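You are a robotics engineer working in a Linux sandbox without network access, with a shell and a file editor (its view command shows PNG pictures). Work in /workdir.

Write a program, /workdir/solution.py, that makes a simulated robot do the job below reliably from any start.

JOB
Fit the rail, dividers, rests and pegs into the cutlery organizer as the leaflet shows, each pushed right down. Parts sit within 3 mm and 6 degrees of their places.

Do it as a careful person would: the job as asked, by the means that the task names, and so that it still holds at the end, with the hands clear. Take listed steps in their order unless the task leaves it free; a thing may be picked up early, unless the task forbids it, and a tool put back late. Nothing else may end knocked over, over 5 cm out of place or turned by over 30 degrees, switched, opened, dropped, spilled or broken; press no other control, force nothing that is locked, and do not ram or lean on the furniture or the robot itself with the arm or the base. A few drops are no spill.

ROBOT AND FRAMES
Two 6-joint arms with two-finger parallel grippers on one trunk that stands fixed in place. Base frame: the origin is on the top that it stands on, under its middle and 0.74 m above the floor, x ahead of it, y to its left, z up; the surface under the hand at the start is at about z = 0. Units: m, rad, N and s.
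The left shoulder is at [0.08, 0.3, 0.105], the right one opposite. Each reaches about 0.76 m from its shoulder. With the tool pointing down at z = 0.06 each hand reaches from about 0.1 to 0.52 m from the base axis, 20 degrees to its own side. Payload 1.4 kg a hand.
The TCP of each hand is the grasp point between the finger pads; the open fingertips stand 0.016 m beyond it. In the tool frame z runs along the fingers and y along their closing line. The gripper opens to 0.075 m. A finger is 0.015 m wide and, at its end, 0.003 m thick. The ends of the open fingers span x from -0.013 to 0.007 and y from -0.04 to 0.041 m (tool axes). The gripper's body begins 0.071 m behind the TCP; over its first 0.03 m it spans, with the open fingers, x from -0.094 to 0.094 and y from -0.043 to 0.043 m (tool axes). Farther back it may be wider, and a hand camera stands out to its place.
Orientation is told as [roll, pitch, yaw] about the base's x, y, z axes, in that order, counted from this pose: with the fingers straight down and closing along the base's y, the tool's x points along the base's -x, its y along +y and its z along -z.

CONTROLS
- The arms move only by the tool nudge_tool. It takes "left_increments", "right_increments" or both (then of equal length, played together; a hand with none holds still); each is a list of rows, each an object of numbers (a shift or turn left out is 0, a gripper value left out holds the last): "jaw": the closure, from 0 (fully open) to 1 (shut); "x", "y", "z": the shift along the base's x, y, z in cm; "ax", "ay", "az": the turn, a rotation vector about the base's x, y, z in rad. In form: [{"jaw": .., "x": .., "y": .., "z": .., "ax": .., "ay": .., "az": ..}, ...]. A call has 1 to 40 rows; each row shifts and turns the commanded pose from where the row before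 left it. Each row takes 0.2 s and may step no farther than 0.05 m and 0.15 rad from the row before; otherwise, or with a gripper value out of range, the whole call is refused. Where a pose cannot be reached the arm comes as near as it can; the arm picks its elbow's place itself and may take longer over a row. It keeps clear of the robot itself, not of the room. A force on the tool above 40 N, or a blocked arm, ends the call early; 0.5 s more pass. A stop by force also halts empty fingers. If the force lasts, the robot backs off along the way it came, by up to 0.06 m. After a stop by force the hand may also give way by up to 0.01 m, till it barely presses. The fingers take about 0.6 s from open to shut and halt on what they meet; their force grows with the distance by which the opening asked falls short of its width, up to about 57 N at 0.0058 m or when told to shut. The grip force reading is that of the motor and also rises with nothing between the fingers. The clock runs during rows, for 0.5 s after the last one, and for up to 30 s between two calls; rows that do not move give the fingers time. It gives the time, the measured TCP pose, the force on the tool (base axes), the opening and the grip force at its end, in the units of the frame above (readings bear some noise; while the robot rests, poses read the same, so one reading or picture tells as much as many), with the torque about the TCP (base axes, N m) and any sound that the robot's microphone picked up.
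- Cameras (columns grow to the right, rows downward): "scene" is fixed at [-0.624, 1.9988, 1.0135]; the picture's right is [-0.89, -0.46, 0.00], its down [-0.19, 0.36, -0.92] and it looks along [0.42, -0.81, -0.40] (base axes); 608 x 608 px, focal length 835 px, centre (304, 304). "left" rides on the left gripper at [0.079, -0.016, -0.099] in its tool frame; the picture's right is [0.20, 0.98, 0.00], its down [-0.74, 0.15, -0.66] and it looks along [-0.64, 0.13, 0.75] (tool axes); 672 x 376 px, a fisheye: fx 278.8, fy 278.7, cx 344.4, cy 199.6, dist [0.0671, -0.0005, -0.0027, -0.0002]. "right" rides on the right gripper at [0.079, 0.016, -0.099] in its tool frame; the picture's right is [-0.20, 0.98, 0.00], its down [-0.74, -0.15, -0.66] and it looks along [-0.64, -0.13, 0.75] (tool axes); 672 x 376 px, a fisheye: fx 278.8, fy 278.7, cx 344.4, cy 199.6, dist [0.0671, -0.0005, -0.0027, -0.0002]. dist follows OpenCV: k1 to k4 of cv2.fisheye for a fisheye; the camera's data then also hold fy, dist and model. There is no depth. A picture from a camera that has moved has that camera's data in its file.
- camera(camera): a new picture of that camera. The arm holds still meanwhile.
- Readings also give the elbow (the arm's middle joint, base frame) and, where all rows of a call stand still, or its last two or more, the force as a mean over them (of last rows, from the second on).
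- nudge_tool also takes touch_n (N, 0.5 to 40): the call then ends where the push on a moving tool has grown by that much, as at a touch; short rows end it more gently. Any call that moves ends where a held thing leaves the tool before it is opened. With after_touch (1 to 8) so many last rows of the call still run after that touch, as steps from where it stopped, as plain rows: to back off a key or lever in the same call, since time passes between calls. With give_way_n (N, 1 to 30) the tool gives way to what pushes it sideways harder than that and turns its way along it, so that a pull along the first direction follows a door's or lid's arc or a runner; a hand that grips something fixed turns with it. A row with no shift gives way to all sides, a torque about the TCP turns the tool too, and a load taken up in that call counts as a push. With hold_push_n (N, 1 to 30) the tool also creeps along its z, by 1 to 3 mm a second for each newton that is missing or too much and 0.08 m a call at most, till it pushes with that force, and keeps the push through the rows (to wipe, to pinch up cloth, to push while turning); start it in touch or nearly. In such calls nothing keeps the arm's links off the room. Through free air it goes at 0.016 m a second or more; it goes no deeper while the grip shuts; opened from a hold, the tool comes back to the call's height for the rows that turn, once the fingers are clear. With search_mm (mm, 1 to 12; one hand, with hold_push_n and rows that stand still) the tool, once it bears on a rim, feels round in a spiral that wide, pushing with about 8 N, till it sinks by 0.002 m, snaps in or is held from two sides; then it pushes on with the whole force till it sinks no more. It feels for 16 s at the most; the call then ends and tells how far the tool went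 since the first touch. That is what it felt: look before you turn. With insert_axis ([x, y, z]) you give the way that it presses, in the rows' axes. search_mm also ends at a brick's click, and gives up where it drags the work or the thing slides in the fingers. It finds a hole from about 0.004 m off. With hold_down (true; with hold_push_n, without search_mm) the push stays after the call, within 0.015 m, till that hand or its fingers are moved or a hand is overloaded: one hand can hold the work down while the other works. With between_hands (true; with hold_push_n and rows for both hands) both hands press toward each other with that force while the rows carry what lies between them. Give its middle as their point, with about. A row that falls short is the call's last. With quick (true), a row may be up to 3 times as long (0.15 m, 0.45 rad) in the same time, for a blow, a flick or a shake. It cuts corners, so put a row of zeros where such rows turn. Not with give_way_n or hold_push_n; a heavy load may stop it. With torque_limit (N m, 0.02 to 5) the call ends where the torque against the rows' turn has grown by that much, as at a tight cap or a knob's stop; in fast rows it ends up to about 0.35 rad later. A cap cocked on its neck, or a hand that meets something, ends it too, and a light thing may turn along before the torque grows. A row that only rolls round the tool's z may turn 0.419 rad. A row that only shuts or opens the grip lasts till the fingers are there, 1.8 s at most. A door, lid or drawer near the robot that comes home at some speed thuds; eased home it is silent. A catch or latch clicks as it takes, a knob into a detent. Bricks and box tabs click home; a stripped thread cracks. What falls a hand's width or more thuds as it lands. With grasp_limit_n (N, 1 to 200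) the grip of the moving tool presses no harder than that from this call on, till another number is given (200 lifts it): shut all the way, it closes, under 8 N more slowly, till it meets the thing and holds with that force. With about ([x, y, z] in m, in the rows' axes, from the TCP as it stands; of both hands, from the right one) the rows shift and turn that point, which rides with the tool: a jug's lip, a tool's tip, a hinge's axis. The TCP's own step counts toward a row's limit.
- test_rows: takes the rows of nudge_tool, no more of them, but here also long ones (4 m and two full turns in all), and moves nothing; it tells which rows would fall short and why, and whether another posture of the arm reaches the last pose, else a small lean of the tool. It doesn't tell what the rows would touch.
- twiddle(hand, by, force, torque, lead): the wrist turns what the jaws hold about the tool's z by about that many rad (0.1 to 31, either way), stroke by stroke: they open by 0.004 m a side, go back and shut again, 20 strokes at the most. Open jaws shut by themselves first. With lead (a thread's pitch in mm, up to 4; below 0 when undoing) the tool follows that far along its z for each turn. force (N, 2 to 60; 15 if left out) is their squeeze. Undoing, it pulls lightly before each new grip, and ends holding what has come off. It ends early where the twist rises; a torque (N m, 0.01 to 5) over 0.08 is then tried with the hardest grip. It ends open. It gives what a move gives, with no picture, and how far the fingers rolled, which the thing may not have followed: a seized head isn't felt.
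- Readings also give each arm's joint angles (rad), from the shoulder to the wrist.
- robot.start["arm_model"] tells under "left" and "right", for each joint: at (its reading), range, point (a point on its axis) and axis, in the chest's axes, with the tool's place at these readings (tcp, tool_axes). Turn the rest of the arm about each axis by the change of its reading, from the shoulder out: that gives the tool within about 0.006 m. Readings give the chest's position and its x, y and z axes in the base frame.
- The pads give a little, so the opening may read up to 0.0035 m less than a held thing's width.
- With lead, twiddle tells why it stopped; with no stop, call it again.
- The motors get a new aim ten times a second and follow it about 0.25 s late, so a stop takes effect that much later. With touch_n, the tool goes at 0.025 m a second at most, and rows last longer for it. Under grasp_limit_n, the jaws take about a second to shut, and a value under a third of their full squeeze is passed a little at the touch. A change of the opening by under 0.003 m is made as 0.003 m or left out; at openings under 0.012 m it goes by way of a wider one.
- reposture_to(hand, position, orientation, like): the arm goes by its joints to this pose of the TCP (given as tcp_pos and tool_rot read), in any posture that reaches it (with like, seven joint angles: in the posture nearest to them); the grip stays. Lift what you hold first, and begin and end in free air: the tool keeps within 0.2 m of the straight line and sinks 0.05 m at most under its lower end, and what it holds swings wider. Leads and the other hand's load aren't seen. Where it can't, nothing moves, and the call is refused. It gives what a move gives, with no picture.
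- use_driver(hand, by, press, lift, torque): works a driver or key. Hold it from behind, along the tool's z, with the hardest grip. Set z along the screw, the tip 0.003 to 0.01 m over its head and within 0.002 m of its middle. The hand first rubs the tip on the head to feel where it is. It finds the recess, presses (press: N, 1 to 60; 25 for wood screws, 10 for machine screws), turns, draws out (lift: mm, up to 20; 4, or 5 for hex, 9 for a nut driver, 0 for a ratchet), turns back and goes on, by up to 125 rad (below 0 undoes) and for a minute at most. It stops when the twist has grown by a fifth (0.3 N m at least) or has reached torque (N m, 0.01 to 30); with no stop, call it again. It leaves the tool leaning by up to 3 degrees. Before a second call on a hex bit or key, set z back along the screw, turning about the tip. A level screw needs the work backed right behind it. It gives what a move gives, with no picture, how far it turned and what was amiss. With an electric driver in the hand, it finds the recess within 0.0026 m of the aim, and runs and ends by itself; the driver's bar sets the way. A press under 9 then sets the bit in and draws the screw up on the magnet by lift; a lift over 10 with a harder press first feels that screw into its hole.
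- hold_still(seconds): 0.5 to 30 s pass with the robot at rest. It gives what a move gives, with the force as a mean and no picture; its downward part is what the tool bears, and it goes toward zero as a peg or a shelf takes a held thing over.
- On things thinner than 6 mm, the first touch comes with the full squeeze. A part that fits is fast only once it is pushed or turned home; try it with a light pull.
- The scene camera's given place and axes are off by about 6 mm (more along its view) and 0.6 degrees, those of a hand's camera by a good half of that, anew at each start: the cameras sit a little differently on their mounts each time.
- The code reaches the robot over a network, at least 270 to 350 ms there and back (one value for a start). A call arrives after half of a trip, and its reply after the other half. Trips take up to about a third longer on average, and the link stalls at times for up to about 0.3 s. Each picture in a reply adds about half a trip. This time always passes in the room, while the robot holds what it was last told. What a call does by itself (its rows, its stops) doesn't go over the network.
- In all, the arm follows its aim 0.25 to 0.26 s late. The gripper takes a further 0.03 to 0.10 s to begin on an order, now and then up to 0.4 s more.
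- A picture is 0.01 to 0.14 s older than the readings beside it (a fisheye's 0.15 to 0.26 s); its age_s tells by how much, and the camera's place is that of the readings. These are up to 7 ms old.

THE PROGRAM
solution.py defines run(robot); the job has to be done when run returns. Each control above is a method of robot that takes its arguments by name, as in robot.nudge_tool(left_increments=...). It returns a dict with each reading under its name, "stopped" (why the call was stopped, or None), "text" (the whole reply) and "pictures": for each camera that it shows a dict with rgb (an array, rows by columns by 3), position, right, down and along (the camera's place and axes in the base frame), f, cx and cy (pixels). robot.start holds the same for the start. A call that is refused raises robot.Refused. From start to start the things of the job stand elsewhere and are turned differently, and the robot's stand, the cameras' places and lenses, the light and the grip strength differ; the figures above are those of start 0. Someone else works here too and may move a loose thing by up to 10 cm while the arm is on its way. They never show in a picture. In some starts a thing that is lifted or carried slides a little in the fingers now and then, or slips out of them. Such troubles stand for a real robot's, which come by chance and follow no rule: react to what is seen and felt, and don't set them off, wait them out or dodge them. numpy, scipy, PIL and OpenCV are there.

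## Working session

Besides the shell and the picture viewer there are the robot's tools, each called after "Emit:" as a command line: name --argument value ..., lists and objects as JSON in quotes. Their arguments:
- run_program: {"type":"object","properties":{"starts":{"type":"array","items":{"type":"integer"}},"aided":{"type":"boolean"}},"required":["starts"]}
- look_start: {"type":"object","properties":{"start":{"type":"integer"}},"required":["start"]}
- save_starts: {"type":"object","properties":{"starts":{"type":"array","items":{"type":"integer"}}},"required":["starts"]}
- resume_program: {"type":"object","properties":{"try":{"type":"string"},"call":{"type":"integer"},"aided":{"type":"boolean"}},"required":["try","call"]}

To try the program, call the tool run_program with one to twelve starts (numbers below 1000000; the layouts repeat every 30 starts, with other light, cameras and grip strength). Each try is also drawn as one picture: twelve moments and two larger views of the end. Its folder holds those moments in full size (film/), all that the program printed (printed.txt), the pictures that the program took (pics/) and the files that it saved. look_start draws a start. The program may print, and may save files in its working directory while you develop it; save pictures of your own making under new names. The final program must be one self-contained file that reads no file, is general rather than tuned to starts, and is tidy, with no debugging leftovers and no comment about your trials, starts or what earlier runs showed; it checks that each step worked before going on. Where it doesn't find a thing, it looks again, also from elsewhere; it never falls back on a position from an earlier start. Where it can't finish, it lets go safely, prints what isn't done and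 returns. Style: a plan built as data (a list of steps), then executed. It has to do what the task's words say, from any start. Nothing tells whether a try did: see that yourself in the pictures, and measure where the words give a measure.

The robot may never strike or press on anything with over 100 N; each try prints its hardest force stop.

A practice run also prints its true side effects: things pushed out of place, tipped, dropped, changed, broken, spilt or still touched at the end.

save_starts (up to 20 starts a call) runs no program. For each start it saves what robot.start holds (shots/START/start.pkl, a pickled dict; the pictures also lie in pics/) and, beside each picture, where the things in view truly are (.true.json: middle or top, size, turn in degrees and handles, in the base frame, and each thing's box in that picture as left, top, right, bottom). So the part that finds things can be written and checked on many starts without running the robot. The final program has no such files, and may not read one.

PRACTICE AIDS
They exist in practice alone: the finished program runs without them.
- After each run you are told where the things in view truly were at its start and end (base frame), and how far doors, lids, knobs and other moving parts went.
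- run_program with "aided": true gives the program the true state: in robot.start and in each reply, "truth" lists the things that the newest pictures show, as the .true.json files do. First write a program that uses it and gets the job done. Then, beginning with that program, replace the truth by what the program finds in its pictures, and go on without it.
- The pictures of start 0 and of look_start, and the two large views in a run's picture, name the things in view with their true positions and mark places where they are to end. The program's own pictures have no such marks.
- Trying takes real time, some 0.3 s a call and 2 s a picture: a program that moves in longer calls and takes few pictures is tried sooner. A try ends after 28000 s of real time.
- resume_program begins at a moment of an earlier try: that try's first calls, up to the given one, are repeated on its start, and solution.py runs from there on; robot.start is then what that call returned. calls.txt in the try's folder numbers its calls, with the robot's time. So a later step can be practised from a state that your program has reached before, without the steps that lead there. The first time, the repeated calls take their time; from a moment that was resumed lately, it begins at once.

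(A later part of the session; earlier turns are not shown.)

```bash
cd /workdir; cat src/c_vision.py src/d_belief.py
```

```text
# ---------------------------------------------------------------- pictures

TONES = ("wood", "walnut", "dark")
FINGER_TIP = np.array([(7, 0, 16), (7, 2.8, 16), (-5, 0, 16), (-5, 2.8, 16), (-19, 0, 2), (-19, 2, 2),
                       (7, 0, -12), (7, 7.3, -12), (-28, 0, -12), (-28, 3, -12)]) * MM
FINGER_ROOT = np.array([(7, 0, -12), (7, 7.3, -12), (-28, 0, -12), (-28, 3, -12), (7, 24, -50), (7, 0, -50),
                        (7, 25, -66), (7, 0, -66), (-75, 0, -66), (-75, 10, -66)]) * MM
PALM = np.array([(x, y, z) for x in (7, -90) for y in (-48, 48) for z in (-66, -100)]) * MM


class Picture:
    """One camera picture, with the channels and the edge search that the fits need."""

    def __init__(self, data):
        self.rgb = np.asarray(data["rgb"]).astype(np.float32)
        self.size = np.array(self.rgb.shape[1::-1])
        self.focal = np.array([data["f"], data.get("fy", data["f"])])
        self.centre = np.array([data["cx"], data["cy"]])
        self.dist = data.get("dist")
        self.given = pose(data["position"], np.stack([data["right"], data["down"], data["along"]], 1))
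        self.blind = cv2.dilate((cv2.blur(self.rgb.max(2), (5, 5)) < 6).astype(np.uint8), np.ones((9, 9), np.uint8))
        self._slopes = {}

    def _bend(self, angle):
        if self.dist is None:
            return np.tan(np.minimum(angle, 1.4))
        square, k = np.minimum(angle, 1.6) ** 2, self.dist
        return angle * (1 + square * (k[0] + square * (k[1] + square * (k[2] + square * k[3]))))

    def project(self, points):
        radius = np.maximum(np.hypot(points[..., 0], points[..., 1]), 1e-12)
        scale = self._bend(np.arctan2(radius, points[..., 2])) / radius
        return points[..., :2] * scale[..., None] * self.focal + self.centre

    def rays(self, pixels):
        offset = (np.asarray(pixels) - self.centre) / self.focal
        radius = np.maximum(np.linalg.norm(offset, axis=-1), 1e-12)
        table = np.linspace(0, 1.4, 700)
        angle = np.interp(radius, self._bend(table), table)
        return np.concatenate([offset * (np.sin(angle) / radius)[..., None], np.cos(angle)[..., None]], -1)

    def cover_gripper(self, mount, opening):
        """Mark the pixels that the hand itself fills; `mount` is the camera's pose in the tool frame."""
        pieces = [(piece + (0, opening / 2, 0)) * (1, side, 1) for piece in (FINGER_TIP, FINGER_ROOT) for side in (-1, 1)]
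        mask = np.zeros_like(self.blind)
        for piece in pieces + [PALM]:
            for a, b, c in itertools.combinations(carry(inverse(mount), piece), 3):
                sides = np.linspace([a, b, c], [b, c, a], 5, axis=1).reshape(-1, 3)
                cv2.fillPoly(mask, [np.rint(self.project(sides)).astype(np.int32)], 1)
        self.blind |= cv2.dilate(mask, cv2.getStructuringElement(cv2.MORPH_ELLIPSE, (7, 7)))
        self._slopes.clear()

    def open_at(self, pixels):
        inside = ((pixels > 3) & (pixels < self.size - 4)).all(-1)
        column, row = np.where(inside[..., None], pixels, 0).round().astype(int).T
        return inside & (self.blind[row, column] == 0).T

    def levels(self):
        """Three log-scale pictures, one below the other, in which each of the TONES is bright."""
        red, green, blue = cv2.split(self.rgb)
        return np.vstack([np.log(np.maximum(red - 0.3 * blue, 0) + 15),
                          1.5 * np.log((red + 8) * (blue + 8) / (green + 8) ** 2),
                          -np.log(self.rgb.max(2) + 15)]).astype(np.float32)

    def slopes(self, blur):
        """Direction of the levels' slope at each pixel, with a length near 1 at clear edges."""
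        if blur not in self._slopes:
            known = np.tile(1 - self.blind.astype(np.float32), (len(TONES), 1))
            smooth = cv2.GaussianBlur(self.levels * known, (0, 0), blur) / (cv2.GaussianBlur(known, (0, 0), blur) + 1e-4)
            across, down = (cv2.Sobel(smooth, -1, k, 1 - k) * known * (0.3 * blur) for k in (1, 0))
            length = np.sqrt(across ** 2 + down ** 2 + 0.12 ** 2)
            self._slopes[blur] = cv2.merge([across / length, down / length])
        return self._slopes[blur]

    def find_edges(self, pixels, normals, signed, layer, reach):
        """For each point, the offset along its normal to the likeliest edge, and how clear that is (0 to 1)."""
        step = 0.25 if reach < 3 else 0.5
        offsets = np.arange(-reach - 1.5, reach + 1.6, step, dtype=np.float32)
        line = pixels[:, None].astype(np.float32) + offsets[:, None] * normals[:, None].astype(np.float32)
        along = (normals[:, None, ::-1] * (1, -1)).astype(np.float32)
        colour = sum(cv2.remap(self.rgb, line + k * along, None, cv2.INTER_CUBIC) for k in (-1.2, 0, 1.2)) / 3
        level = cv2.remap(self.levels, line + layer[:, None], None, cv2.INTER_LINEAR)
        span = round(1.5 / step)
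        change = np.linalg.norm(colour[:, span:] - colour[:, :-span], axis=2)
        contrast = change / (np.linalg.norm(colour[:, span:] + colour[:, :-span], axis=2) / 2 + 40)
        wrong_way = signed[:, None] & (level[:, span:] - level[:, :-span] < -0.02)
        offsets = (offsets[span:] + offsets[:-span])[1:-1] / 2
        before, peak, after = change[:, :-2], change[:, 1:-1], change[:, 2:]
        clear = np.clip((contrast[:, 1:-1] - 0.025) / 0.06, 0, 1) * (peak >= before) * (peak > after)
        clear *= np.where(wrong_way[:, 1:-1], 0.15, 1) * np.sqrt(peak / (peak.max(1, keepdims=True) + 1e-6))
        best = np.arange(len(pixels)), (clear * np.exp(-0.5 * (offsets / (0.7 * reach)) ** 2)).argmax(1)
        vertex = 0.5 * (before - after)[best] / np.minimum((before - 2 * peak + after)[best], -1e-6)
        return offsets[best[1]] + step * np.clip(vertex, -1, 1), clear[best]


class Fit:
    """A model's pose in the camera's frame, how well the picture bears it out, and how sharp it is."""

    def __init__(self, frame, support=0.0, count=0, information=None, cost=0.0):
        self.frame, self.support, self.count, self.information, self.cost = frame, support, count, information, cost

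    @property
    def merit(self):
        return self.support * self.count / (self.count + 15) - 0.004 * self.cost


class Contour:
    """The visible edge points of a model at one pose, spaced evenly in the picture.

    A model is a list of (shape, pose in the model's frame). `screens` are the other solids
    that may hide it, as (shape, pose in the camera's frame).
    """

    def __init__(self, picture, model, frame, up, screens, limit):
        self.picture = picture
        pieces = []
        for shape, local in model:
            back = inverse(frame @ local)
            places, steps, bright = shape.outline(back[:3, 3], back[:3, :3] @ up)
            pieces.append((carry(local, places), steps @ local[:3, :3].T, bright @ local[:3, :3].T,
                           np.full(len(places), TONES.index(shape.tone))))
        places, steps, bright, tones = map(np.concatenate, zip(*pieces))
        points = carry(frame, places)
        pixels = picture.project(points)
        lengths = np.linalg.norm(picture.project(points + steps @ frame[:3, :3].T) - pixels, axis=1)
        lengths *= picture.open_at(pixels) & (points[:, 2] > 0.02)
        keep = self._thin(lengths, max(1.5, lengths.sum() / (2.5 * limit)))
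        for shape, where in [(shape, frame @ local) for shape, local in model] + list(screens):
            back = inverse(where)
            keep = keep[~shape.hides(carry(back, points[keep]), back[:3, 3])]
        keep = keep[self._thin(np.ones(len(keep)), max(1, len(keep) / limit))]
        self.places, self.steps, self.bright = places[keep], steps[keep], bright[keep]
        self.signed = self.bright.any(1)
        self.layer = (tones[keep, None] * (0, picture.size[1])).astype(np.float32)

    @staticmethod
    def _thin(lengths, spacing):
        return np.flatnonzero(np.diff(np.floor(np.cumsum(lengths) / spacing), prepend=0))

    def at(self, frame):
        """Pixels, their normals toward the bright side, and the pixels' change with a twist of the pose."""
        points = carry(frame, self.places)
        pixels = self.picture.project(points)
        by_shift = np.stack([(self.picture.project(points + 1e-5 * way) - pixels) / 1e-5 for way in np.eye(3)], 2)
        in_picture = by_shift @ frame[:3, :3]
        normals = unit(np.einsum("nij,nj->ni", in_picture, self.steps))[:, ::-1] * (1, -1)
        normals[np.einsum("ni,nij,nj->n", normals, in_picture, self.bright) < 0] *= -1
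        return pixels, normals, np.concatenate([np.cross(points[:, None], by_shift), by_shift], 2)


def fit_model(picture, model, guess, doubt, up, screens=(), draws=4000, starts=5):
    """Fit the model near `guess` (covariance `doubt`); all poses and `up` are in the camera's frame."""
    contour = Contour(picture, model, guess, up, screens, 260)
    if len(contour.places) < 12:
        return Fit(guess)
    doubt = doubt + 1e-12 * np.eye(6)
    fits = [refine(picture, model, start, guess, doubt, up, screens, (5, 3, 2), 300)
            for start in rough_poses(picture, contour, guess, doubt, draws, starts)]
    best = max(fits, key=lambda fit: fit.merit)
    return refine(picture, model, best.frame, guess, doubt, up, screens, (2, 1.5, 1.2), 900)


def rough_poses(picture, contour, guess, doubt, draws, starts):
    """Try many poses on the blurred picture and give the best few that differ."""
    pixels, normals, motion = contour.at(guess)
    root = np.linalg.cholesky(doubt)
    motion = (motion @ root).reshape(-1, 6).astype(np.float32)
    gauge = motion.T @ motion / len(pixels)
    random = np.random.default_rng(1)

    def scores(trials, blur):
        moved = (trials.astype(np.float32) @ motion.T).reshape(len(trials), -1, 2) + pixels.astype(np.float32)
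        np.clip(moved[..., 1], 0, picture.size[1] - 1, out=moved[..., 1])
        slope = cv2.remap(picture.slopes(blur), moved + contour.layer, None, cv2.INTER_NEAREST)
        across = slope[..., 0] * normals[:, 0].astype(np.float32) + slope[..., 1] * normals[:, 1].astype(np.float32)
        return (across * np.where(contour.signed, abs(across), 0.5 * across)).mean(1) - 0.003 * (trials ** 2).sum(1)

    def distinct(trials, values, count, apart):
        chosen = []
        while len(chosen) < count and np.isfinite(values.max()):
            chosen.append(trials[values.argmax()])
            gaps = trials - chosen[-1]
            values = np.where(((gaps @ gauge) * gaps).sum(1) > apart ** 2, values, -np.inf)
        return np.array(chosen)

    if np.trace(gauge) < 2 ** 2:
        return [guess]
    trials = 1.2 * random.standard_normal((draws, 6))
    trials[0] = 0
    leaders = distinct(trials, scores(trials, 3.5 if np.trace(gauge) > 8 ** 2 else 2), 4 * starts, 4)
    for blur, width in ((3.5, 2.5), (2, 1.5), (2, 1), (1.2, 0.7)):
        near = np.linalg.cholesky(np.linalg.inv(gauge / width ** 2 + 2 * np.eye(6)))
        trials = leaders[:, None] + random.standard_normal((len(leaders), 60, 6)) @ near.T
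        trials[:, 0] = leaders
        values = scores(trials.reshape(-1, 6), blur).reshape(len(leaders), -1)
        leaders = trials[np.arange(len(leaders)), values.argmax(1)]
    return [untwist(root @ trial) @ guess for trial in distinct(leaders, values.max(1), starts, 2.5)]


def refine(picture, model, frame, guess, doubt, up, screens, reaches, limit):
    """Pull the pose onto the nearest edges, by robust least squares."""
    contour = Contour(picture, model, frame, up, screens, limit)
    if len(contour.places) < 12:
        return Fit(frame)
    prior = np.linalg.inv(doubt)
    for reach in reaches:
        pixels, normals, motion = contour.at(frame)
        offsets, clear = picture.find_edges(pixels, normals, contour.signed, contour.layer, reach)
        rows, away, step = np.einsum("ni,nij->nj", normals, motion), twist(frame @ inverse(guess)), np.zeros(6)
        trust = min(1, 100 / len(pixels)) / (0.25 * reach) ** 2
        for _ in range(5):
            weights = trust * clear / (1 + ((offsets - rows @ step) / (0.3 * reach)) ** 2) ** 2
            information = rows.T @ (rows * weights[:, None])
            step = np.linalg.solve(information + prior, rows.T @ (weights * offsets) - prior @ away)
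        frame = untwist(step) @ frame
    tolerance = np.hypot(0.55, 0.2 * MM * np.linalg.norm(rows[:, 3:], axis=1))
    support = np.average(np.minimum(2 * clear, 1) * np.exp(-0.5 * ((offsets - rows @ step) / tolerance) ** 2),
                         weights=np.where(contour.signed, 1, 0.6))
    return Fit(frame, support, len(pixels), information, (away + step) @ prior @ (away + step))


# ---------------------------------------------------------------- what is known

class Belief:
    """One Kalman filter over the pose errors of all nodes: arm joints, cameras and things."""

    def __init__(self):
        self.nodes, self.covariance = [], np.zeros((0, 0))

    def relation(self, viewer, node):
        """The node's pose in the viewer's frame, and how its twist there depends on the errors."""
        back = inverse(viewer.frame)
        return back @ node.frame, adjoint(back) @ (node.jacobian() - viewer.jacobian())

    def doubt(self, jacobian):
        return jacobian @ self.covariance @ jacobian.T

    def absorb(self, jacobian, doubt, step, information):
        """Take in a fit that moved by `step` from a guess with covariance `doubt`."""
        link = self.covariance @ jacobian.T
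        corrections = link @ np.linalg.solve(doubt, step)
        self.covariance -= link @ np.linalg.solve(np.eye(6) + information @ doubt, information) @ link.T
        self.covariance = (self.covariance + self.covariance.T) / 2
        for node in self.nodes:
            node.error = node.error @ untwist(corrections[node.slots])


class Node:
    """A frame that hangs on a parent frame by a nominal pose and an estimated error."""

    def __init__(self, belief, parent, local, doubt):
        self.belief, self.slots = belief, slice(6 * len(belief.nodes), 6 * len(belief.nodes) + 6)
        belief.nodes.append(self)
        belief.covariance = np.pad(belief.covariance, (0, 6))
        self.put(parent, local, doubt)

    @property
    def own(self):
        return self.local @ self.error

    @property
    def frame(self):
        return self.own if self.parent is None else self.parent.frame @ self.own

    def jacobian(self):
        result = np.zeros((6, len(self.belief.covariance))) if self.parent is None else self.parent.jacobian()
        result[:, self.slots] += adjoint(self.frame)
        return result

    def put(self, parent, local, doubt):
        """Forget what was known of this node and start from a new guess."""
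        self.parent, self.local, self.error = parent, local, np.eye(4)
        self.fade(0, doubt)

    def fade(self, kept, doubt):
        """Let the error drift: keep this share of it, and fill its covariance up toward `doubt`."""
        self.error = untwist(kept * twist(self.error))
        self.belief.covariance[self.slots] *= kept
        self.belief.covariance[:, self.slots] *= kept
        self.blur((1 - kept ** 2) * doubt)

    def blur(self, doubt):
        self.belief.covariance[self.slots, self.slots] += doubt


class Thing(Node):
    """A solid on the table, in a fixture or in a hand."""

    def __init__(self, belief, name, shape, parent, local, doubt):
        super().__init__(belief, parent, local, doubt)
        self.name, self.shape = name, shape

    def balls_in(self, frame):
        return np.hstack([carry(inverse(frame) @ self.frame, self.shape.balls[:, :3]), self.shape.balls[:, 3:]])
```

```bash
cd /workdir; cat src/e_hand.py src/f_room.py
```

```text
# ---------------------------------------------------------------- arms

UPPER_ARM, FOREARM, WRIST, TOOL = 0.264, (0.245, 0.06), 0.074, np.array([0.044, 0, 0.1663])
DOWN = pose(turn=np.diag([-1.0, 1.0, -1.0]))
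FLANGE = DOWN @ pose(TOOL)
JOINT_AXES = np.eye(3)[[2, 1, 1, 1, 0, 2]]
JOINT_SPINS = np.array([np.pad(skew(axis), (0, 1)) for axis in JOINT_AXES])
JOINT_PLACES = np.array([shift(), shift(0.02), shift(z=UPPER_ARM), shift(FOREARM[0], 0, FOREARM[1]), shift(z=-WRIST), shift()])
JOINT_DOUBTS = (1.0, 1.2, 1.2, 3.0, 1.5, 1.5)
STRAIGHT_ELBOW = math.atan2(FOREARM[1], FOREARM[0]) - math.pi / 2
WANDER = spread(0.25, 1.0)
FULL_OPENING = 75.5 * MM

# Balls (x, y, z, radius) that outline a finger, the gripper's body and the camera, in the tool frame.
FINGER_BALLS = MM * np.vstack([
    along([(6, 1.5, 15, 1.4), (6, 6, -12, 1.5), (6, 10, -20, 2), (5, 22, -50, 3), (5, 23, -64, 4)], 6),
    along([(6, 1.5, -4, 1.5), (5, 3, -60, 3)], 9),
    along([(-3.6, 1.5, 15, 1.4), (-17.5, 1.5, 1, 1.5), (-29.5, 3, -17, 2), (-44, 5, -31, 3), (-64, 7, -48, 4),
           (-92, 9, -66, 5)], 7),
    along([(-8, 4, -4, 1.5), (-12, 8, -22, 2), (-28, 15, -50, 4)], 9)])
BODY_BALLS = MM * np.vstack([
    along([(6, -40, -72, 8), (-96, -40, -72, 8), (-96, 40, -72, 8), (6, 40, -72, 8), (6, -40, -72, 8)], 18),
    [(x, y, -86, 24) for x in (-78, -44, -10) for y in (-25, 0, 25)],
    [(-43, 0, z, 38) for z in (-115, -145, -175)]])
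CAMERA_BALLS = MM * np.array([(87, 16, -110, 21), (62, 12, -120, 13), (40, 9, -120, 13), (18, 6, -120, 13)])
NO_BALLS = np.zeros((0, 4))
ARM_RADIUS = 0.04


def links(joints):
    angles = np.asarray(joints)[..., None, None]
    return JOINT_PLACES + np.sin(angles) * JOINT_SPINS + (1 - np.cos(angles)) * (JOINT_SPINS @ JOINT_SPINS)


class Hand:
    """An arm with its gripper and camera.

    Joint angles are kept as turns about JOINT_AXES. A pose is "read" as the motors report it,
    or "true" as the belief has it; `aim` holds the joint angles that the robot was last told.
    The kinematics take single poses or stacks of them.
    """

    def __init__(self, robot, belief, name):
        self.robot, self.name, self.side = robot, name, 1 if name == "left" else -1
        self.foot = np.array([0.06, 0.3 * self.side, 0.105])
        ranges = np.array(robot.start["arm_model"][name]["range"])
        self.low, self.high = np.sort([self._turns(column) for column in ranges.T], axis=0)
        self.low[2] = max(self.low[2], STRAIGHT_ELBOW + 0.25)
        self.chain = [Node(belief, None, pose(self.foot), spread((0.5, 1.0, 0.3), 5))]
        for axis, doubt in zip(JOINT_AXES, JOINT_DOUBTS):
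            self.chain.append(Node(belief, self.chain[-1], np.eye(4), spread(axis * doubt + 0.05, 0.4)))
        self.tool = Node(belief, self.chain[-1], FLANGE, WANDER)
        mount = turn(z=-self.side * 11.67 * DEG) @ turn(y=-41.07 * DEG) @ turn(z=90 * DEG)
        self.camera = Node(belief, self.tool, shift(0.0792, -0.0163 * self.side, -0.099) @ mount, spread(0.35, (2, 2, 4.5)))
        self.home = np.array([1.15 * self.side, -0.15, 0.0, -0.4, 0.0, 0.0])
        self.joints = self.load = self.view = None
        self.take(robot.start)
        self.aim = self.joints

    def _turns(self, angles):
        heading, shoulder, _, elbow, bend, swing, roll = angles
        return np.array([-self.side * heading, shoulder, elbow - math.pi / 2, bend - math.pi / 2,
                         self.side * (swing - math.pi / 2), self.side * roll])

    def take(self, reply):
        """Follow the readings of a reply."""
        joints = self._turns(reply[self.name + "_joint angles"])
        if self.joints is not None:
            self.tool.fade(math.exp(-norm(joints - self.joints) / 0.8), WANDER)
        self.joints = joints
        for node, link in zip(self.chain[1:], links(joints)):
            node.local = link
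        self.opening = reply[self.name + "_gripper_width"]
        self.force = np.array(reply[self.name + "_ft_force"])
        if norm(self.force) > 8:
            self.tool.blur(WANDER * (norm(self.force) / 12) ** 2)

    def read_pose(self, joints):
        return functools.reduce(np.matmul, np.moveaxis(links(joints), -3, 0), pose(self.foot)) @ FLANGE

    def true_frames(self, joints):
        """The true frames of the foot, of the six joints and of the tool."""
        frames = [self.chain[0].frame]
        for node, link in zip(self.chain[1:], np.moveaxis(links(joints), -3, 0)):
            frames.append(frames[-1] @ link @ node.error)
        return frames + [frames[-1] @ FLANGE @ self.tool.error]

    def true_pose(self, joints):
        return self.true_frames(joints)[-1]

    def _joints_for(self, read):
        x, y, z = np.moveaxis(read[..., :3, 3] - read[..., :3, :3] @ TOOL - self.foot, -1, 0)
        heading = np.arctan2(y, x)
        rows = np.moveaxis((read @ DOWN)[..., :3, :3], (-2, -1), (0, 1))
        ahead, aside = np.cos(heading) * rows[0] + np.sin(heading) * rows[1], np.cos(heading) * rows[1] - np.sin(heading) * rows[0]
        pitch = np.arctan2(ahead[2], rows[2, 2])
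        out, up = np.hypot(x, y) - JOINT_PLACES[1, 0, 3] + WRIST * np.sin(pitch), z + WRIST * np.cos(pitch)
        forearm = math.hypot(*FOREARM)
        bend = np.arccos(np.clip((out ** 2 + up ** 2 - UPPER_ARM ** 2 - forearm ** 2) / (2 * UPPER_ARM * forearm), -1, 1))
        shoulder = np.arctan2(out, up) - np.arctan2(forearm * np.sin(bend), UPPER_ARM + forearm * np.cos(bend))
        elbow = bend + STRAIGHT_ELBOW
        return np.stack([heading, shoulder, elbow, pitch - shoulder - elbow,
                         np.arcsin(np.clip(-aside[2], -1, 1)), np.arctan2(aside[0], aside[1])], -1)

    def solve(self, goal):
        """Joint angles that truly bring the tool to `goal`; out of reach, their slack is negative."""
        joints = self._joints_for(goal)
        for _ in range(3):
            joints = self._joints_for(goal @ inverse(self.true_pose(joints)) @ self.read_pose(joints))
        return joints

    def slack(self, joints):
        """How far the nearest joint is from its stop."""
        return (np.minimum(joints - self.low, self.high - joints) * (1, 1, 0.5, 1, 1, 1)).min(-1)

    def balls(self, joints, opening, load):
        """Balls (x, y, z, radius) round the gripper with its load, the forearm and the upper arm."""
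        frames, body = self.true_frames(joints), np.vstack([BODY_BALLS, CAMERA_BALLS * (1, -self.side, 1, 1), load])
        shut = np.vstack([FINGER_BALLS, FINGER_BALLS * (1, -1, 1, 1), body])
        sides = np.repeat([(0, 0.5, 0), (0, -0.5, 0), (0, 0, 0)], [len(FINGER_BALLS)] * 2 + [len(body)], axis=0)
        shoulder, elbow, wrist = (frame[..., :3, 3] for frame in frames[2:5])
        groups = ((carry(frames[-1], shut[:, :3] + np.multiply.outer(opening, sides)), shut[:, 3:]),
                  (np.linspace(wrist, elbow, 6, axis=-2), ARM_RADIUS), (np.linspace(elbow, shoulder, 6, axis=-2), ARM_RADIUS))
        return [np.concatenate([centres, radii + 0 * centres[..., :1]], -1) for centres, radii in groups]

    def load_balls(self):
        return NO_BALLS if self.load is None else self.load.balls_in(self.tool.frame)

    def play(self, path=(), jaw=None, pace=1.0, pause=0, **options):
        """Move the aim through a list of joint angles, then stand still for `pause` rows."""
        poses = [self.read_pose(self.aim)]
        for start, end in zip([self.aim, *path], path):
            count = 1
            while True:
                steps = self.read_pose(np.linspace(start, end, count + 1))
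                size = max(max(norm(b[:3, 3] - a[:3, 3]) / 0.04, norm(rotvec(b @ inverse(a))) / 0.13)
                           for a, b in zip(steps, steps[1:])) / pace
                if size <= 1:
                    break
                count = max(count + 1, math.ceil(count * size))
            poses.extend(steps[1:])
        rows = [dict(zip(("x", "y", "z", "ax", "ay", "az"), map(float, (*(b - a)[:3, 3] * 100, *rotvec(b @ inverse(a))))))
                for a, b in zip(poses, poses[1:])] + [{"x": 0.0} for _ in range(pause)]
        rows = rows or [{}]
        if jaw is not None:
            rows[0]["jaw"] = min(1.0, max(0.0, 1 - jaw / FULL_OPENING))
        for first in range(0, len(rows), 40):
            reply = self.robot.nudge_tool(**{self.name + "_increments": rows[first:first + 40]}, **options)
            self.take(reply)
            if reply["stopped"] or "out of reach" in reply["text"]:
                self.aim = self.joints
                raise Trouble(f"the {self.name} arm was stopped: {reply['stopped'] or 'out of reach'}")
        self.aim = path[-1] if len(path) else self.aim


# ---------------------------------------------------------------- room to move

MAST = Shape([(-50, 50, -50, 50, 0, 70), (-250, 35, -40, 40, 0, 900)])
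ARM_BASE = Shape([(-38, 38, -102, 102, 0, 12), (-42, 42, -42, 42, 0, 130)])
RESTING_ARM = Shape([(-60, 50, -85, 50, 100, 450), (0, 260, 0, 500, 200, 450)])
LEAFLET = Shape([(0, 200, -320, 320, 0, 310)])
UNSEEN = Shape([(-100, 700, -900, 900, 0, 95), (530, 700, -900, 900, 0, 300),
                (-300, 0, 420, 900, 0, 900), (-300, 0, -900, -420, 0, 900)])
SURROUNDINGS = Shape([(680, 900, -1200, 1200, 0, 900), (-300, 0, 720, 1200, 0, 900), (-300, 0, -1200, -720, 0, 900)])
LEAFLET_LEAN = 26 * DEG
FAR = 0.025
BERTHS = (0.024, 0.015, 0.007)
RAISE = np.array([0, -0.8, 0.1, 0.2, 0, 0])


class Room:
    """Tells how near an arm would come to the table, the things and the robot, and finds ways round them.

    Only one arm works at a time; the other is taken to be at its home.
    """

    def __init__(self, hands, things):
        self.hands, self.things = hands, things
        self.robot = [(MAST, np.eye(4))] + [(ARM_BASE, shift(*hand.foot[:2])) for hand in hands]
        self.fences = [(UNSEEN, np.eye(4))]
        self.random = np.random.default_rng(0)

    def solids(self, skip=()):
        return self.robot + self.fences + [(thing.shape, thing.frame) for thing in self.things if thing not in skip]

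    @staticmethod
    def ball_gaps(balls, solids):
        """The gap between each ball and the nearest solid; gaps over FAR are told as FAR."""
        centres, radii = balls[..., :3], balls[..., 3]
        gaps = np.full(radii.shape, FAR)
        low, high = (centres - radii[..., None]).reshape(-1, 3).min(0), (centres + radii[..., None]).reshape(-1, 3).max(0)
        for shape, frame in solids:
            corners = carry(frame, shape.corners)
            if (corners.min(0) < high + FAR).all() and (corners.max(0) > low - FAR).all():
                gaps = np.minimum(gaps, shape.distance(carry(inverse(frame), centres), FAR + radii) - radii)
        return gaps

    def gap(self, hand, joints, opening, load=NO_BALLS, skip=()):
        """The smallest gap round the arm at each of a stack of joint angles."""
        gripper, forearm, upper_arm = hand.balls(joints, opening, load)
        balls = np.concatenate([gripper, forearm], -2)
        other_arm = RESTING_ARM, np.diag([1, -hand.side, 1, 1]) @ shift(hand.foot[0], abs(hand.foot[1]))
        gaps = np.minimum(self.ball_gaps(balls, self.solids(skip) + [other_arm]), balls[..., 2] - balls[..., 3])
        offsets = gripper[..., None, :3] - upper_arm[..., None, :, :3]
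        own = np.sqrt(np.einsum("...k,...k", offsets, offsets)).min(-1) - gripper[..., 3] - ARM_RADIUS
        return np.minimum(gaps.min(-1), own.min(-1))

    def route(self, hand, goal, opening, berth):
        """Joint angles that lead to the goal with a berth that narrows only toward the ends, or None."""
        load, skip = hand.load_balls(), [hand.load]
        ends = np.array([hand.aim, goal])
        end_poses = hand.true_pose(ends)
        end_gaps = self.gap(hand, ends, opening, load, skip)
        probes = np.vstack([[(0, 0, 0), (0.09, 0, -0.11), (-0.09, 0, -0.07)], load[::max(1, len(load) // 4), :3]])

        def free(a, b):
            sweep = np.linalg.norm(np.diff(carry(hand.true_pose(np.linspace(a, b, 5)), probes), axis=0), axis=2).sum(0).max()
            steps = np.linspace(a, b, 3 + int(sweep / 0.008))
            away = np.linalg.norm(hand.true_pose(steps)[:, None, :3, 3] - end_poses[:, :3, 3], axis=2)
            needed = np.minimum((end_gaps - 0.7 * MM + 0.25 * np.maximum(away - 0.03, 0)).min(1), berth)
            return all((self.gap(hand, steps[some], opening, load, skip) >= needed[some]).all()
                       for some in (slice(2, None, 5), slice(None)))

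        if free(*ends):
            return [goal]
        trees = [[[ends[0]]], [[ends[1]]]]
        for attempt in range(300):
            side = attempt % 2
            if attempt < 8:
                stem, joints = trees[side][0], hand.solve(shift(z=0.025 * (attempt // 2 + 1)) @ end_poses[side])
            else:
                stem = trees[side][self.random.integers(len(trees[side]))]
                jump = self.random.uniform(0.03, min(0.6, 0.1 + attempt / 300)) * (RAISE + 0.5 * self.random.standard_normal(6))
                joints = np.clip(stem[-1] + jump, hand.low + 0.07, hand.high - 0.07)
            if hand.slack(joints) < 0.02 or not free(stem[-1], joints):
                continue
            trees[side].append(stem + [joints])
            partners = sorted(trees[1 - side], key=lambda branch: 0.05 * norm(branch[-1] - joints) - hand.true_pose(branch[-1])[2, 3])
            for partner in partners[:2]:
                if free(joints, partner[-1]):
                    path = (stem + [joints] + partner[::-1])[::1 - 2 * side]
                    for k in range(len(path) - 2, 0, -1):
                        if free(path[k - 1], path[k + 1]):
                            del path[k]
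                    return path[1:]
        return None

    def paced(self, hand, path, opening):
        """The path cut into steps of one row each, the shorter the nearer the arm is to something."""
        corners = np.array([hand.aim, *path])
        fine = np.vstack([np.linspace(a, b, 2 + int(norm(b - a) / 0.02))[1:] for a, b in zip(corners, corners[1:])])
        places = hand.true_pose(np.vstack([corners[:1], fine]))[:, :3, 3]
        lengths = np.maximum(np.linalg.norm(np.diff(places, axis=0), axis=1),
                             0.25 * abs(np.diff(fine, axis=0, prepend=corners[:1])).max(1))
        to_corner = np.linalg.norm(places[1:, None] - hand.true_pose(corners)[:, :3, 3], axis=2).min(1)
        strides = np.minimum(1.5 * self.gap(hand, fine, opening, hand.load_balls(), [hand.load]), 0.01 + 0.6 * to_corner)
        rows = np.append(0, np.cumsum(lengths / np.clip(strides, 0.007, 0.035)))
        marks = np.linspace(0, rows[-1], math.ceil(rows[-1]) + 1)[1:]
        return list(np.stack([np.interp(marks, rows, column) for column in np.vstack([corners[:1], fine]).T], 1))

    def travel(self, hand, goal, jaw=None):
        """Take the arm to these joint angles, after the other has gone home."""
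        for other in self.hands:
            if other is not hand and goal is not hand.home and norm(other.aim - other.home) > 0.01:
                self.travel(other, other.home)
        opening = max(hand.opening, jaw or 0)
        for berth in BERTHS:
            path = self.route(hand, goal, opening, berth)
            if path:
                return hand.play(self.paced(hand, path, opening), jaw=jaw, pause=2)
        raise Trouble(f"no free way for the {hand.name} arm")
```

```bash
cd /workdir; cat src/g_bench.py
```

```text
# ---------------------------------------------------------------- looking

CELL = 0.005
TABLE = np.stack(np.meshgrid(np.arange(-0.1, 0.7, CELL), np.arange(-0.95, 0.95, CELL), [0.0]), -1)[:, :, 0]
TABLE_REACH = 0.6
NARROW = 14 * MM
LOOK_LOW, LOOK_HIGH = np.array([-0.9, -0.9, -1.0, -1.2, -1.0, -1.9]), np.array([0.9, 1.1, 1.0, -0.1, 1.0, 1.9])
GRAIN = spread(0.03, 0.1)
SNUG = spread(0.2, 0.2)
NUDGED = spread((0, 0, 1.5), (5, 5, 0))
PLAY_IN_SEAT = {RAIL: spread((0.3, 0.02, 0.1), (0.8, 0.4, 0.05)), LONG_DIVIDER: spread((0.3, 0.02, 0.15), (0.5, 0.4, 0.05)),
                SHORT_DIVIDER: spread((0.3, 0.05, 0.5), (0.5, 0.4, 0.05)), REST: spread((0.1, 0.1, 2), (0.6, 0.6, 0.05)),
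                PEG: spread(0.1, (0.6, 0.6, 0.05))}

# What the kit's two stands hold at first: (name, shape, x, y, z in mm).
STOCK = {
    RACK: [("rail", RAIL, 55, RACK_SLOTS[3], 6)] + [("long divider", LONG_DIVIDER, 0, y, 6) for y in RACK_SLOTS[:3]],
    BOARD: [("short divider", SHORT_DIVIDER, 88, y, 6) for y in (-35, 35)]
    + [("peg", PEG, x, y, BOARD_TOP) for x, y in PEG_HOLES],
}

TOPS = {TRAY: RIM * MM, RACK: 50 * MM, BOARD: BOARD_TOP * MM}
EDGE_WEIGHT = 4

# The ways in which a loose part can come to rest on the table.
ATTITUDES = {
    REST: [shift(z=PIN * MM), shift(z=BOARD_TOP * MM), shift(z=8.9 * MM) @ turn(x=90 * DEG),
           shift(z=10.3 * MM) @ turn(y=26.8 * DEG)],
    PEG: [shift(z=8.9 * MM) @ turn(x=90 * DEG)],
    **dict.fromkeys((RAIL, LONG_DIVIDER, SHORT_DIVIDER), [shift()]),
}


class View(Picture):
    """A picture by a hand's camera; it holds good till that hand moves."""

    def __init__(self, hand, data):
        super().__init__(data)
        self.hand = hand
        self.cover_gripper(hand.camera.own, hand.opening)

    def pixels(self, points):
        return self.project(carry(inverse(self.hand.camera.frame), points))

    def point_at(self, pixel, height):
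        camera = self.hand.camera.frame
        ray = camera[:3, :3] @ self.rays(pixel)
        return camera[:3, 3] + ray * (height - camera[2, 3]) / min(ray[2], -0.05)

    def silhouette(self, shape, frame):
        mask = np.zeros_like(self.blind)
        for box in shape.solids:
            corners = carry(inverse(self.hand.camera.frame) @ frame, list(itertools.product(*box)))
            if corners[:, 2].min() > 0.005:
                cv2.fillConvexPoly(mask, cv2.convexHull(np.rint(self.project(corners)).astype(np.int32)), 1)
        return mask

    def table_map(self, height):
        """The table from above, in three channels: whether wood stands this high, and the doubled angle of edges there."""
        wood = np.where(self.rgb[..., 0] > 1.25 * self.rgb[..., 2] + 3, 1, -1).astype(np.float32) * (self.blind == 0)
        low, high = (self.pixels(TABLE + (0, 0, z)).astype(np.float32) for z in (2 * MM, height))
        stands = np.minimum(*(cv2.remap(wood, pixels, None, cv2.INTER_LINEAR) for pixels in (low, high)))
        fine = cv2.resize(high, None, fx=4, fy=4)
        shade = cv2.GaussianBlur(cv2.remap(self.levels[:self.size[1]], fine, None, cv2.INTER_LINEAR), (0, 0), 1)
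        slope = (cv2.Sobel(shade, -1, 1, 0) + 1j * cv2.Sobel(shade, -1, 0, 1)) * cv2.remap(abs(wood), fine, None, cv2.INTER_NEAREST)
        edges = slope ** 2 / (abs(slope) ** 2 + 0.25 ** 2)
        channels = [cv2.GaussianBlur(cv2.resize(part, stands.shape[::-1], interpolation=cv2.INTER_AREA), (0, 0), 0.8)
                    for part in (edges.real, edges.imag)]
        return cv2.merge([stands, *channels]) * (np.linalg.norm(TABLE - self.hand.camera.frame[:3, 3], axis=2) < 0.75)[..., None]

    def walnut_mask(self):
        red, green, blue = cv2.split(cv2.GaussianBlur(self.rgb, (0, 0), 1) + 4)
        mask = ((red * blue > 1.0 * green ** 2) & (red > 1.15 * green) & (self.blind == 0)).astype(np.uint8)
        return cv2.morphologyEx(mask, cv2.MORPH_OPEN, np.ones((3, 3), np.uint8))


class Bench:
    """The things on the table: finds them, and keeps track of them from picture to picture."""

    def __init__(self, robot):
        self.robot, self.belief, self.things = robot, Belief(), []
        self.hands = [Hand(robot, self.belief, name) for name in HANDS]
        self.room = Room(self.hands, self.things)
        self.random = np.random.default_rng(0)
        self.uncalibrated, self.leads, self.middle = list(self.hands), [], 0.0
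        self.tray, self.rack, self.board = (self.add(*kind) for kind in (("organizer", TRAY), ("rack", RACK), ("board", BOARD)))
        for stand in (self.rack, self.board):
            for name, shape, *place in STOCK[stand.shape]:
                self.add(name, shape, stand, pose(np.array(place) * MM))
        for hand in self.hands:
            self.picture(hand, robot.start)

    def add(self, name, shape, parent=None, local=shift(z=-1)):
        """A new thing; till it's found, it is kept out of the way under the table."""
        self.things.append(Thing(self.belief, name, shape, parent, local, SNUG))
        return self.things[-1]

    def picture(self, hand, reply=None):
        data = (reply or self.robot.camera(camera=hand.name))["pictures"][hand.name]
        if hand in self.uncalibrated and hand.opening > FULL_OPENING - 1 * MM:
            guess, jacobian = self.belief.relation(hand.camera, hand.tool)
            doubt = self.belief.doubt(jacobian) + GRAIN
            fit = fit_model(Picture(data), [(FINGERTIPS, np.eye(4))], guess, doubt, UP)
            if fit.support > 0.7:
                self.belief.absorb(jacobian, doubt, twist(fit.frame @ inverse(guess)), fit.information)
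                self.uncalibrated.remove(hand)
        hand.view = View(hand, data)
        return hand.view

    def model(self, thing):
        return [(thing.shape, np.eye(4))] + [(part.shape, part.own) for part in self.things if part.parent is thing]

    def fit(self, view, thing, upset=0):
        """Fit the thing and what it holds, allowing for an upset of this covariance."""
        back = inverse(view.hand.camera.frame)
        guess, jacobian = self.belief.relation(view.hand.camera, thing)
        doubt = self.belief.doubt(jacobian) + adjoint(guess) @ (GRAIN + upset) @ adjoint(guess).T
        others = [(other.shape, other.frame) for other in self.things if thing not in (other, other.parent)]
        screens = [(shape, back @ frame) for shape, frame in others + self.room.robot]
        fit = fit_model(view, self.model(thing), guess, doubt, back[:3, 2], screens)
        fit.upset, fit.news = upset, (jacobian, doubt, twist(fit.frame @ inverse(guess)), fit.information)
        return fit

    def accept(self, thing, fit, least):
        if fit.support < least or fit.count < 25 or fit.cost > 40:
            return False
        thing.blur(fit.upset)
        self.belief.absorb(*fit.news)
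        return True

    def see(self, view, thing, *upsets, least=0.45):
        """Correct the thing's pose by the picture; an upset is believed only if it fits clearly better."""
        best = self.fit(view, thing)
        for upset in upsets:
            if best.support < 0.8 or best.cost > 12:
                wider = self.fit(view, thing, upset)
                if wider.merit > best.merit + 0.05 and wider.count > 50:
                    best = wider
        return self.accept(thing, best, least)

    def see_ground(self, view, fixture, strict=True):
        """Take the camera's bearings from this fixture, or from any in view if there is none."""
        if fixture is None:
            for other in (self.tray, self.rack, self.board):
                fit = self.fit(view, other)
                if fit.count > 200:
                    self.accept(other, fit, 0.6)
        elif not self.see(view, fixture, NUDGED):
            view.hand.tool.blur(30 * WANDER)
            if not self.see(view, fixture, 4 * NUDGED) and strict:
                raise Lost(fixture)

    def recognise(self, view, thing, guesses, least):
        """Try the thing at each of these rough poses on the table, and keep the one that fits."""
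        def suppose(frame):
            thing.put(None, frame, spread((0.1, 0.1, 30), (100, 100, 0.2), level(frame)))
            guess, jacobian = self.belief.relation(view.hand.camera, thing)
            middle = carry(guess, (thing.shape.low + thing.shape.high) / 2)
            across = unit(np.cross(middle, (0, 1, 0)))
            sight = pose(middle, np.stack([across, np.cross(unit(middle), across), unit(middle)], 1))
            size = norm(thing.shape.high - thing.shape.low) / MM
            blob = spread(2 + 300 / size, (2 + size / 70, 2 + size / 70, 100), sight)
            self.belief.absorb(jacobian, self.belief.doubt(jacobian) + GRAIN, np.zeros(6), inverse(blob))
            return self.fit(view, thing)

        before = thing.parent, thing.own
        if guesses and self.accept(thing, suppose(max(guesses, key=lambda frame: suppose(frame).merit)), least):
            return True
        thing.put(*before, NUDGED + SNUG)
        return False

    def sights(self, view, cameras, points, distance, solids=()):
        """How well each camera pose shows each point, from 0 to 1."""
        local = carry(inverse(cameras), points)
        lengths = np.linalg.norm(local, axis=-1)
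        steep = np.clip(((cameras[:, None, 2, 3] - points[:, 2]) / lengths - 0.35) / 0.4, 0, 1)
        result = view.open_at(view.project(local)) * steep * np.exp(-3 * np.log(lengths / distance) ** 2)
        result *= np.clip(2.5 * local[..., 2] / lengths - 1, 0, 1)
        for (row, camera), (shape, frame) in itertools.product(zip(result, cameras), solids):
            row *= ~shape.hides(carry(inverse(frame), points), carry(inverse(frame), camera[:3, 3]))
        return result

    def screens(self, skip=()):
        return self.room.robot + [(thing.shape, thing.frame) for thing in self.things
                                  if thing.parent not in [hand.tool for hand in self.hands] and thing not in skip]

    def look(self, points, distance, weights=None, skip=()):
        """Take a picture from where a camera best shows the points from about this distance."""
        weights = np.full(len(points), 1 / len(points)) if weights is None else weights / weights.sum()
        options = []
        for hand in self.hands:
            joints = self.random.uniform(LOOK_LOW, LOOK_HIGH, (12000, 6))
            joints[:, 0] += math.atan2(*(weights @ points - hand.foot)[1::-1])
            cameras = hand.true_pose(joints) @ hand.camera.own
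            toward = weights @ points - cameras[:, :3, 3]
            promise = (unit(toward) * cameras[:, :3, 2]).sum(1) - unit(toward)[:, 2]
            promise -= abs(np.log(np.linalg.norm(toward, axis=1) / distance)) + 9 * (hand.slack(joints) < 0.06)
            joints, cameras = (both[np.argsort(-promise)[:400]] for both in (joints, cameras))
            toll = 0.03 * np.linalg.norm(joints - hand.aim, axis=1) + 0.15 * (hand.load is not None)
            toll += 9 * (self.room.gap(hand, joints, hand.opening, hand.load_balls(), [hand.load]) < 0.02)
            best = np.argsort(toll - self.sights(hand.view, cameras, points, distance) @ weights)[:12]
            worth = self.sights(hand.view, cameras[best], points, distance, self.screens(skip)) @ weights - toll[best]
            options += [(value, hand, joints[k]) for value, k in zip(worth, best) if value > -1]
        for _, hand, joints in sorted(options, key=lambda option: -option[0])[:4]:
            with contextlib.suppress(Trouble):
                self.room.travel(hand, joints, None if hand.load or hand in self.uncalibrated else NARROW)
                return self.picture(hand)
        raise Trouble("no camera can be brought to look")

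    def look_at(self, thing, frame, distance):
        return self.look(carry(frame, thing.shape.corners), distance, skip=self.things)

    def footprint(self, view, fixture):
        """Where on the table the fixture's outline and top edges best match the picture, as (score, pose)."""
        model = self.model(fixture)
        corners = [carry(local, shape.corners)[:, :2] / CELL for shape, local in model]
        half = round(np.linalg.norm(np.vstack(corners), axis=1).max()) + 4
        inside = np.zeros((2 * half + 1,) * 2, np.uint8)
        for outline in corners:
            cv2.fillConvexPoly(inside, cv2.convexHull(np.rint(outline + half).astype(np.int32)), 1)
        ring = cv2.dilate(inside, np.ones((7, 7), np.uint8)) - inside
        places = np.vstack([carry(local, shape.edges[:, :3]) for shape, local in model])
        ways = np.vstack([shape.edges[:, 3:6] @ local[:3, :3].T for shape, local in model])
        top = abs(places[:, 2] - TOPS[fixture.shape]) < 0.7 * MM
        edges = np.zeros(inside.shape, complex)
        np.add.at(edges, tuple(np.rint(places[top, 1::-1] / CELL + half).astype(int).T), -(ways[top, 0] + 1j * ways[top, 1]) ** 2)
        area, edges = inside / inside.sum() - ring / ring.sum(), EDGE_WEIGHT * edges / top.sum()
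        table = np.pad(view.table_map(TOPS[fixture.shape]), ((half, half), (half, half), (0, 0)))
        found = []
        for angle in range(0, 360, 3):
            turned = edges * np.exp(2j * angle * DEG)
            template = cv2.warpAffine(np.dstack([area, turned.real, turned.imag]).astype(np.float32),
                                      cv2.getRotationMatrix2D((half, half), -angle, 1), inside.shape)
            _, score, _, (column, row) = cv2.minMaxLoc(cv2.matchTemplate(table, template, cv2.TM_CCORR))
            found.append((score, flat(*TABLE[row, column, :2], angle * DEG)))
        return max(found, key=lambda match: match[0])

    def scan(self, fixtures):
        """Look along the table and give the likeliest rough pose of each fixture."""
        matches = [[] for _ in fixtures]
        for y in (0.5, 0.17, -0.17, -0.5):
            view = self.look(np.array([(0.3 + a, y + b, 0) for a in (-0.15, 0, 0.15) for b in (-0.2, 0, 0.2)]), 0.42, skip=self.things)
            for fixture, found in zip(fixtures, matches):
                found.append(self.footprint(view, fixture))
        return [max(found, key=lambda match: match[0])[1] for found in matches]

    def find_fixture(self, fixture, hint):
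        for attempt in range(6):
            if attempt in (2, 4):
                hint, = self.scan([fixture])
            view = self.look_at(fixture, hint, 0.36)
            _, hint = self.footprint(view, fixture)
            if self.recognise(view, fixture, [hint, hint @ turn(z=math.pi)], 0.55):
                return
        raise Trouble(f"the {fixture.name} can't be found")

    def blobs(self, view, part):
        """Patches of walnut that no known thing explains, as (mask, middle on the table)."""
        mask = view.walnut_mask()
        for thing in self.things:
            if thing is not part and (thing.shape.tone == "walnut" or thing.shape is RAIL):
                mask &= 1 - cv2.dilate(view.silhouette(thing.shape, thing.frame), np.ones((7, 7), np.uint8))
        count, labels, stats, middles = cv2.connectedComponentsWithStats(mask)
        found = []
        for k in range(1, count):
            point = view.point_at(middles[k], 0.02)
            area = stats[k, cv2.CC_STAT_AREA] * (norm(point - view.hand.camera.frame[:3, 3]) / view.focal[0] / MM) ** 2
            on_table = -0.09 < point[0] < 0.52 and abs(point[1] - self.middle) < TABLE_REACH + 0.05
            if 250 < area < 4000 and stats[k, cv2.CC_STAT_AREA] > 60 and on_table:
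                found.append(((labels == k).astype(np.uint8), point))
        return found

    def likely_poses(self, view, shape, mask):
        """The few resting poses of the shape whose silhouettes best cover the mask."""
        centre, pixel = (shape.low + shape.high) / 2, np.argwhere(mask).mean(0)[::-1]
        scored = []
        for attitude, angle in itertools.product(ATTITUDES[shape], range(0, 360, 12)):
            frame = turn(z=angle * DEG) @ attitude
            frame = pose(view.point_at(pixel, carry(frame, centre)[2]) - carry(frame, centre)) @ frame
            silhouette = view.silhouette(shape, frame) & (view.blind == 0)
            if angle < 180 or attitude[2, 2] < 0.99:
                scored.append(((silhouette & mask).sum() / (silhouette | mask).sum(), frame))
        return [frame for _, frame in sorted(scored, key=lambda pair: -pair[0])[:8]]

    def find_part(self, part, near):
        """Search the table for a loose part, from this point outward."""
        part.put(None, shift(z=-1), SNUG)
        unseen = TABLE[::8, ::8].reshape(-1, 3) + (0, 0, 0.025)
        unseen = unseen[(unseen[:, 0] < 0.5) & (abs(unseen[:, 1] - self.middle) < TABLE_REACH)]
        unseen = unseen[self.room.ball_gaps(np.pad(unseen, ((0, 0), (0, 1))), self.room.solids()) > 0.005]
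        weights = np.exp(-np.linalg.norm(unseen - near, axis=1) / 0.08)
        for _ in range(14):
            while self.leads:
                point = self.leads.pop(int(np.argmin([norm(lead - near) for lead in self.leads])))
                if self.examine(part, point):
                    return
            some = np.argsort(-weights)[:100]
            view = self.look(unseen[some], 0.28, weights[some])
            self.see(view, self.board, NUDGED)
            weights *= 1 - 0.995 * np.minimum(2.5 * self.sights(view, view.hand.camera.frame[None], unseen, 0.28, self.screens())[0], 1)
            self.leads = [point for _, point in self.blobs(view, part)]
        raise Trouble(f"a {part.name} can't be found")

    def examine(self, part, point):
        """Take a close look at a patch of walnut, and tell whether it is this part."""
        for _ in range(2):
            view = self.look(point + 0.02 * np.array([(1, 1, 0), (1, -1, 0), (-1, 1, 0), (-1, -1, 0), (0, 0, 0.8)]), 0.19)
            close = [mask for mask, middle in self.blobs(view, part) if norm(middle - point) < 0.04]
            if not close:
                return False
            if self.recognise(view, part, [frame for mask in close for frame in self.likely_poses(view, part.shape, mask)], 0.5):
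                return True
        return False

    def find(self, thing, places):
        """Look for a thing that isn't where it was thought to be; a part may have stayed at one of these places."""
        if thing.shape in TOPS:
            return self.find_fixture(thing, thing.frame)
        near = thing.frame[:3, 3]
        for place in places:
            if place.fixture and norm(place.frame[:2, 3] - near[:2]) < 0.03:
                thing.put(place.fixture, place.local, PLAY_IN_SEAT[thing.shape])
                view = self.look_at(thing, thing.frame, 0.2)
                self.see_ground(view, place.fixture)
                if self.see(view, thing, spread((0, 0, 2), (4, 0.5, 0)), least=0.55):
                    return
        self.find_part(thing, near)

    def survey(self):
        """Find the organizer, the two stands and the loose rests."""
        for hand in self.hands:
            hand.play([np.append(hand.aim[0], hand.home[1:]), hand.home], pace=0.8)
        fixtures = [self.tray, self.rack, self.board]
        for fixture, hint in zip(fixtures, self.scan(fixtures)):
            self.find_fixture(fixture, hint)
        self.middle = (self.rack.frame[1, 3] + self.board.frame[1, 3]) / 2
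        front = max(carry(fixture.frame, fixture.shape.corners)[:, 0].max() for fixture in fixtures) + 0.015
        self.room.fences = [(SURROUNDINGS, shift(y=self.middle)),
                            (LEAFLET, shift(front, self.tray.frame[1, 3]) @ turn(y=LEAFLET_LEAN))]
        for _ in REST_HOLES:
            self.find_part(self.add("rest", REST), carry(self.board.frame, (-0.12, 0, 0)))
```

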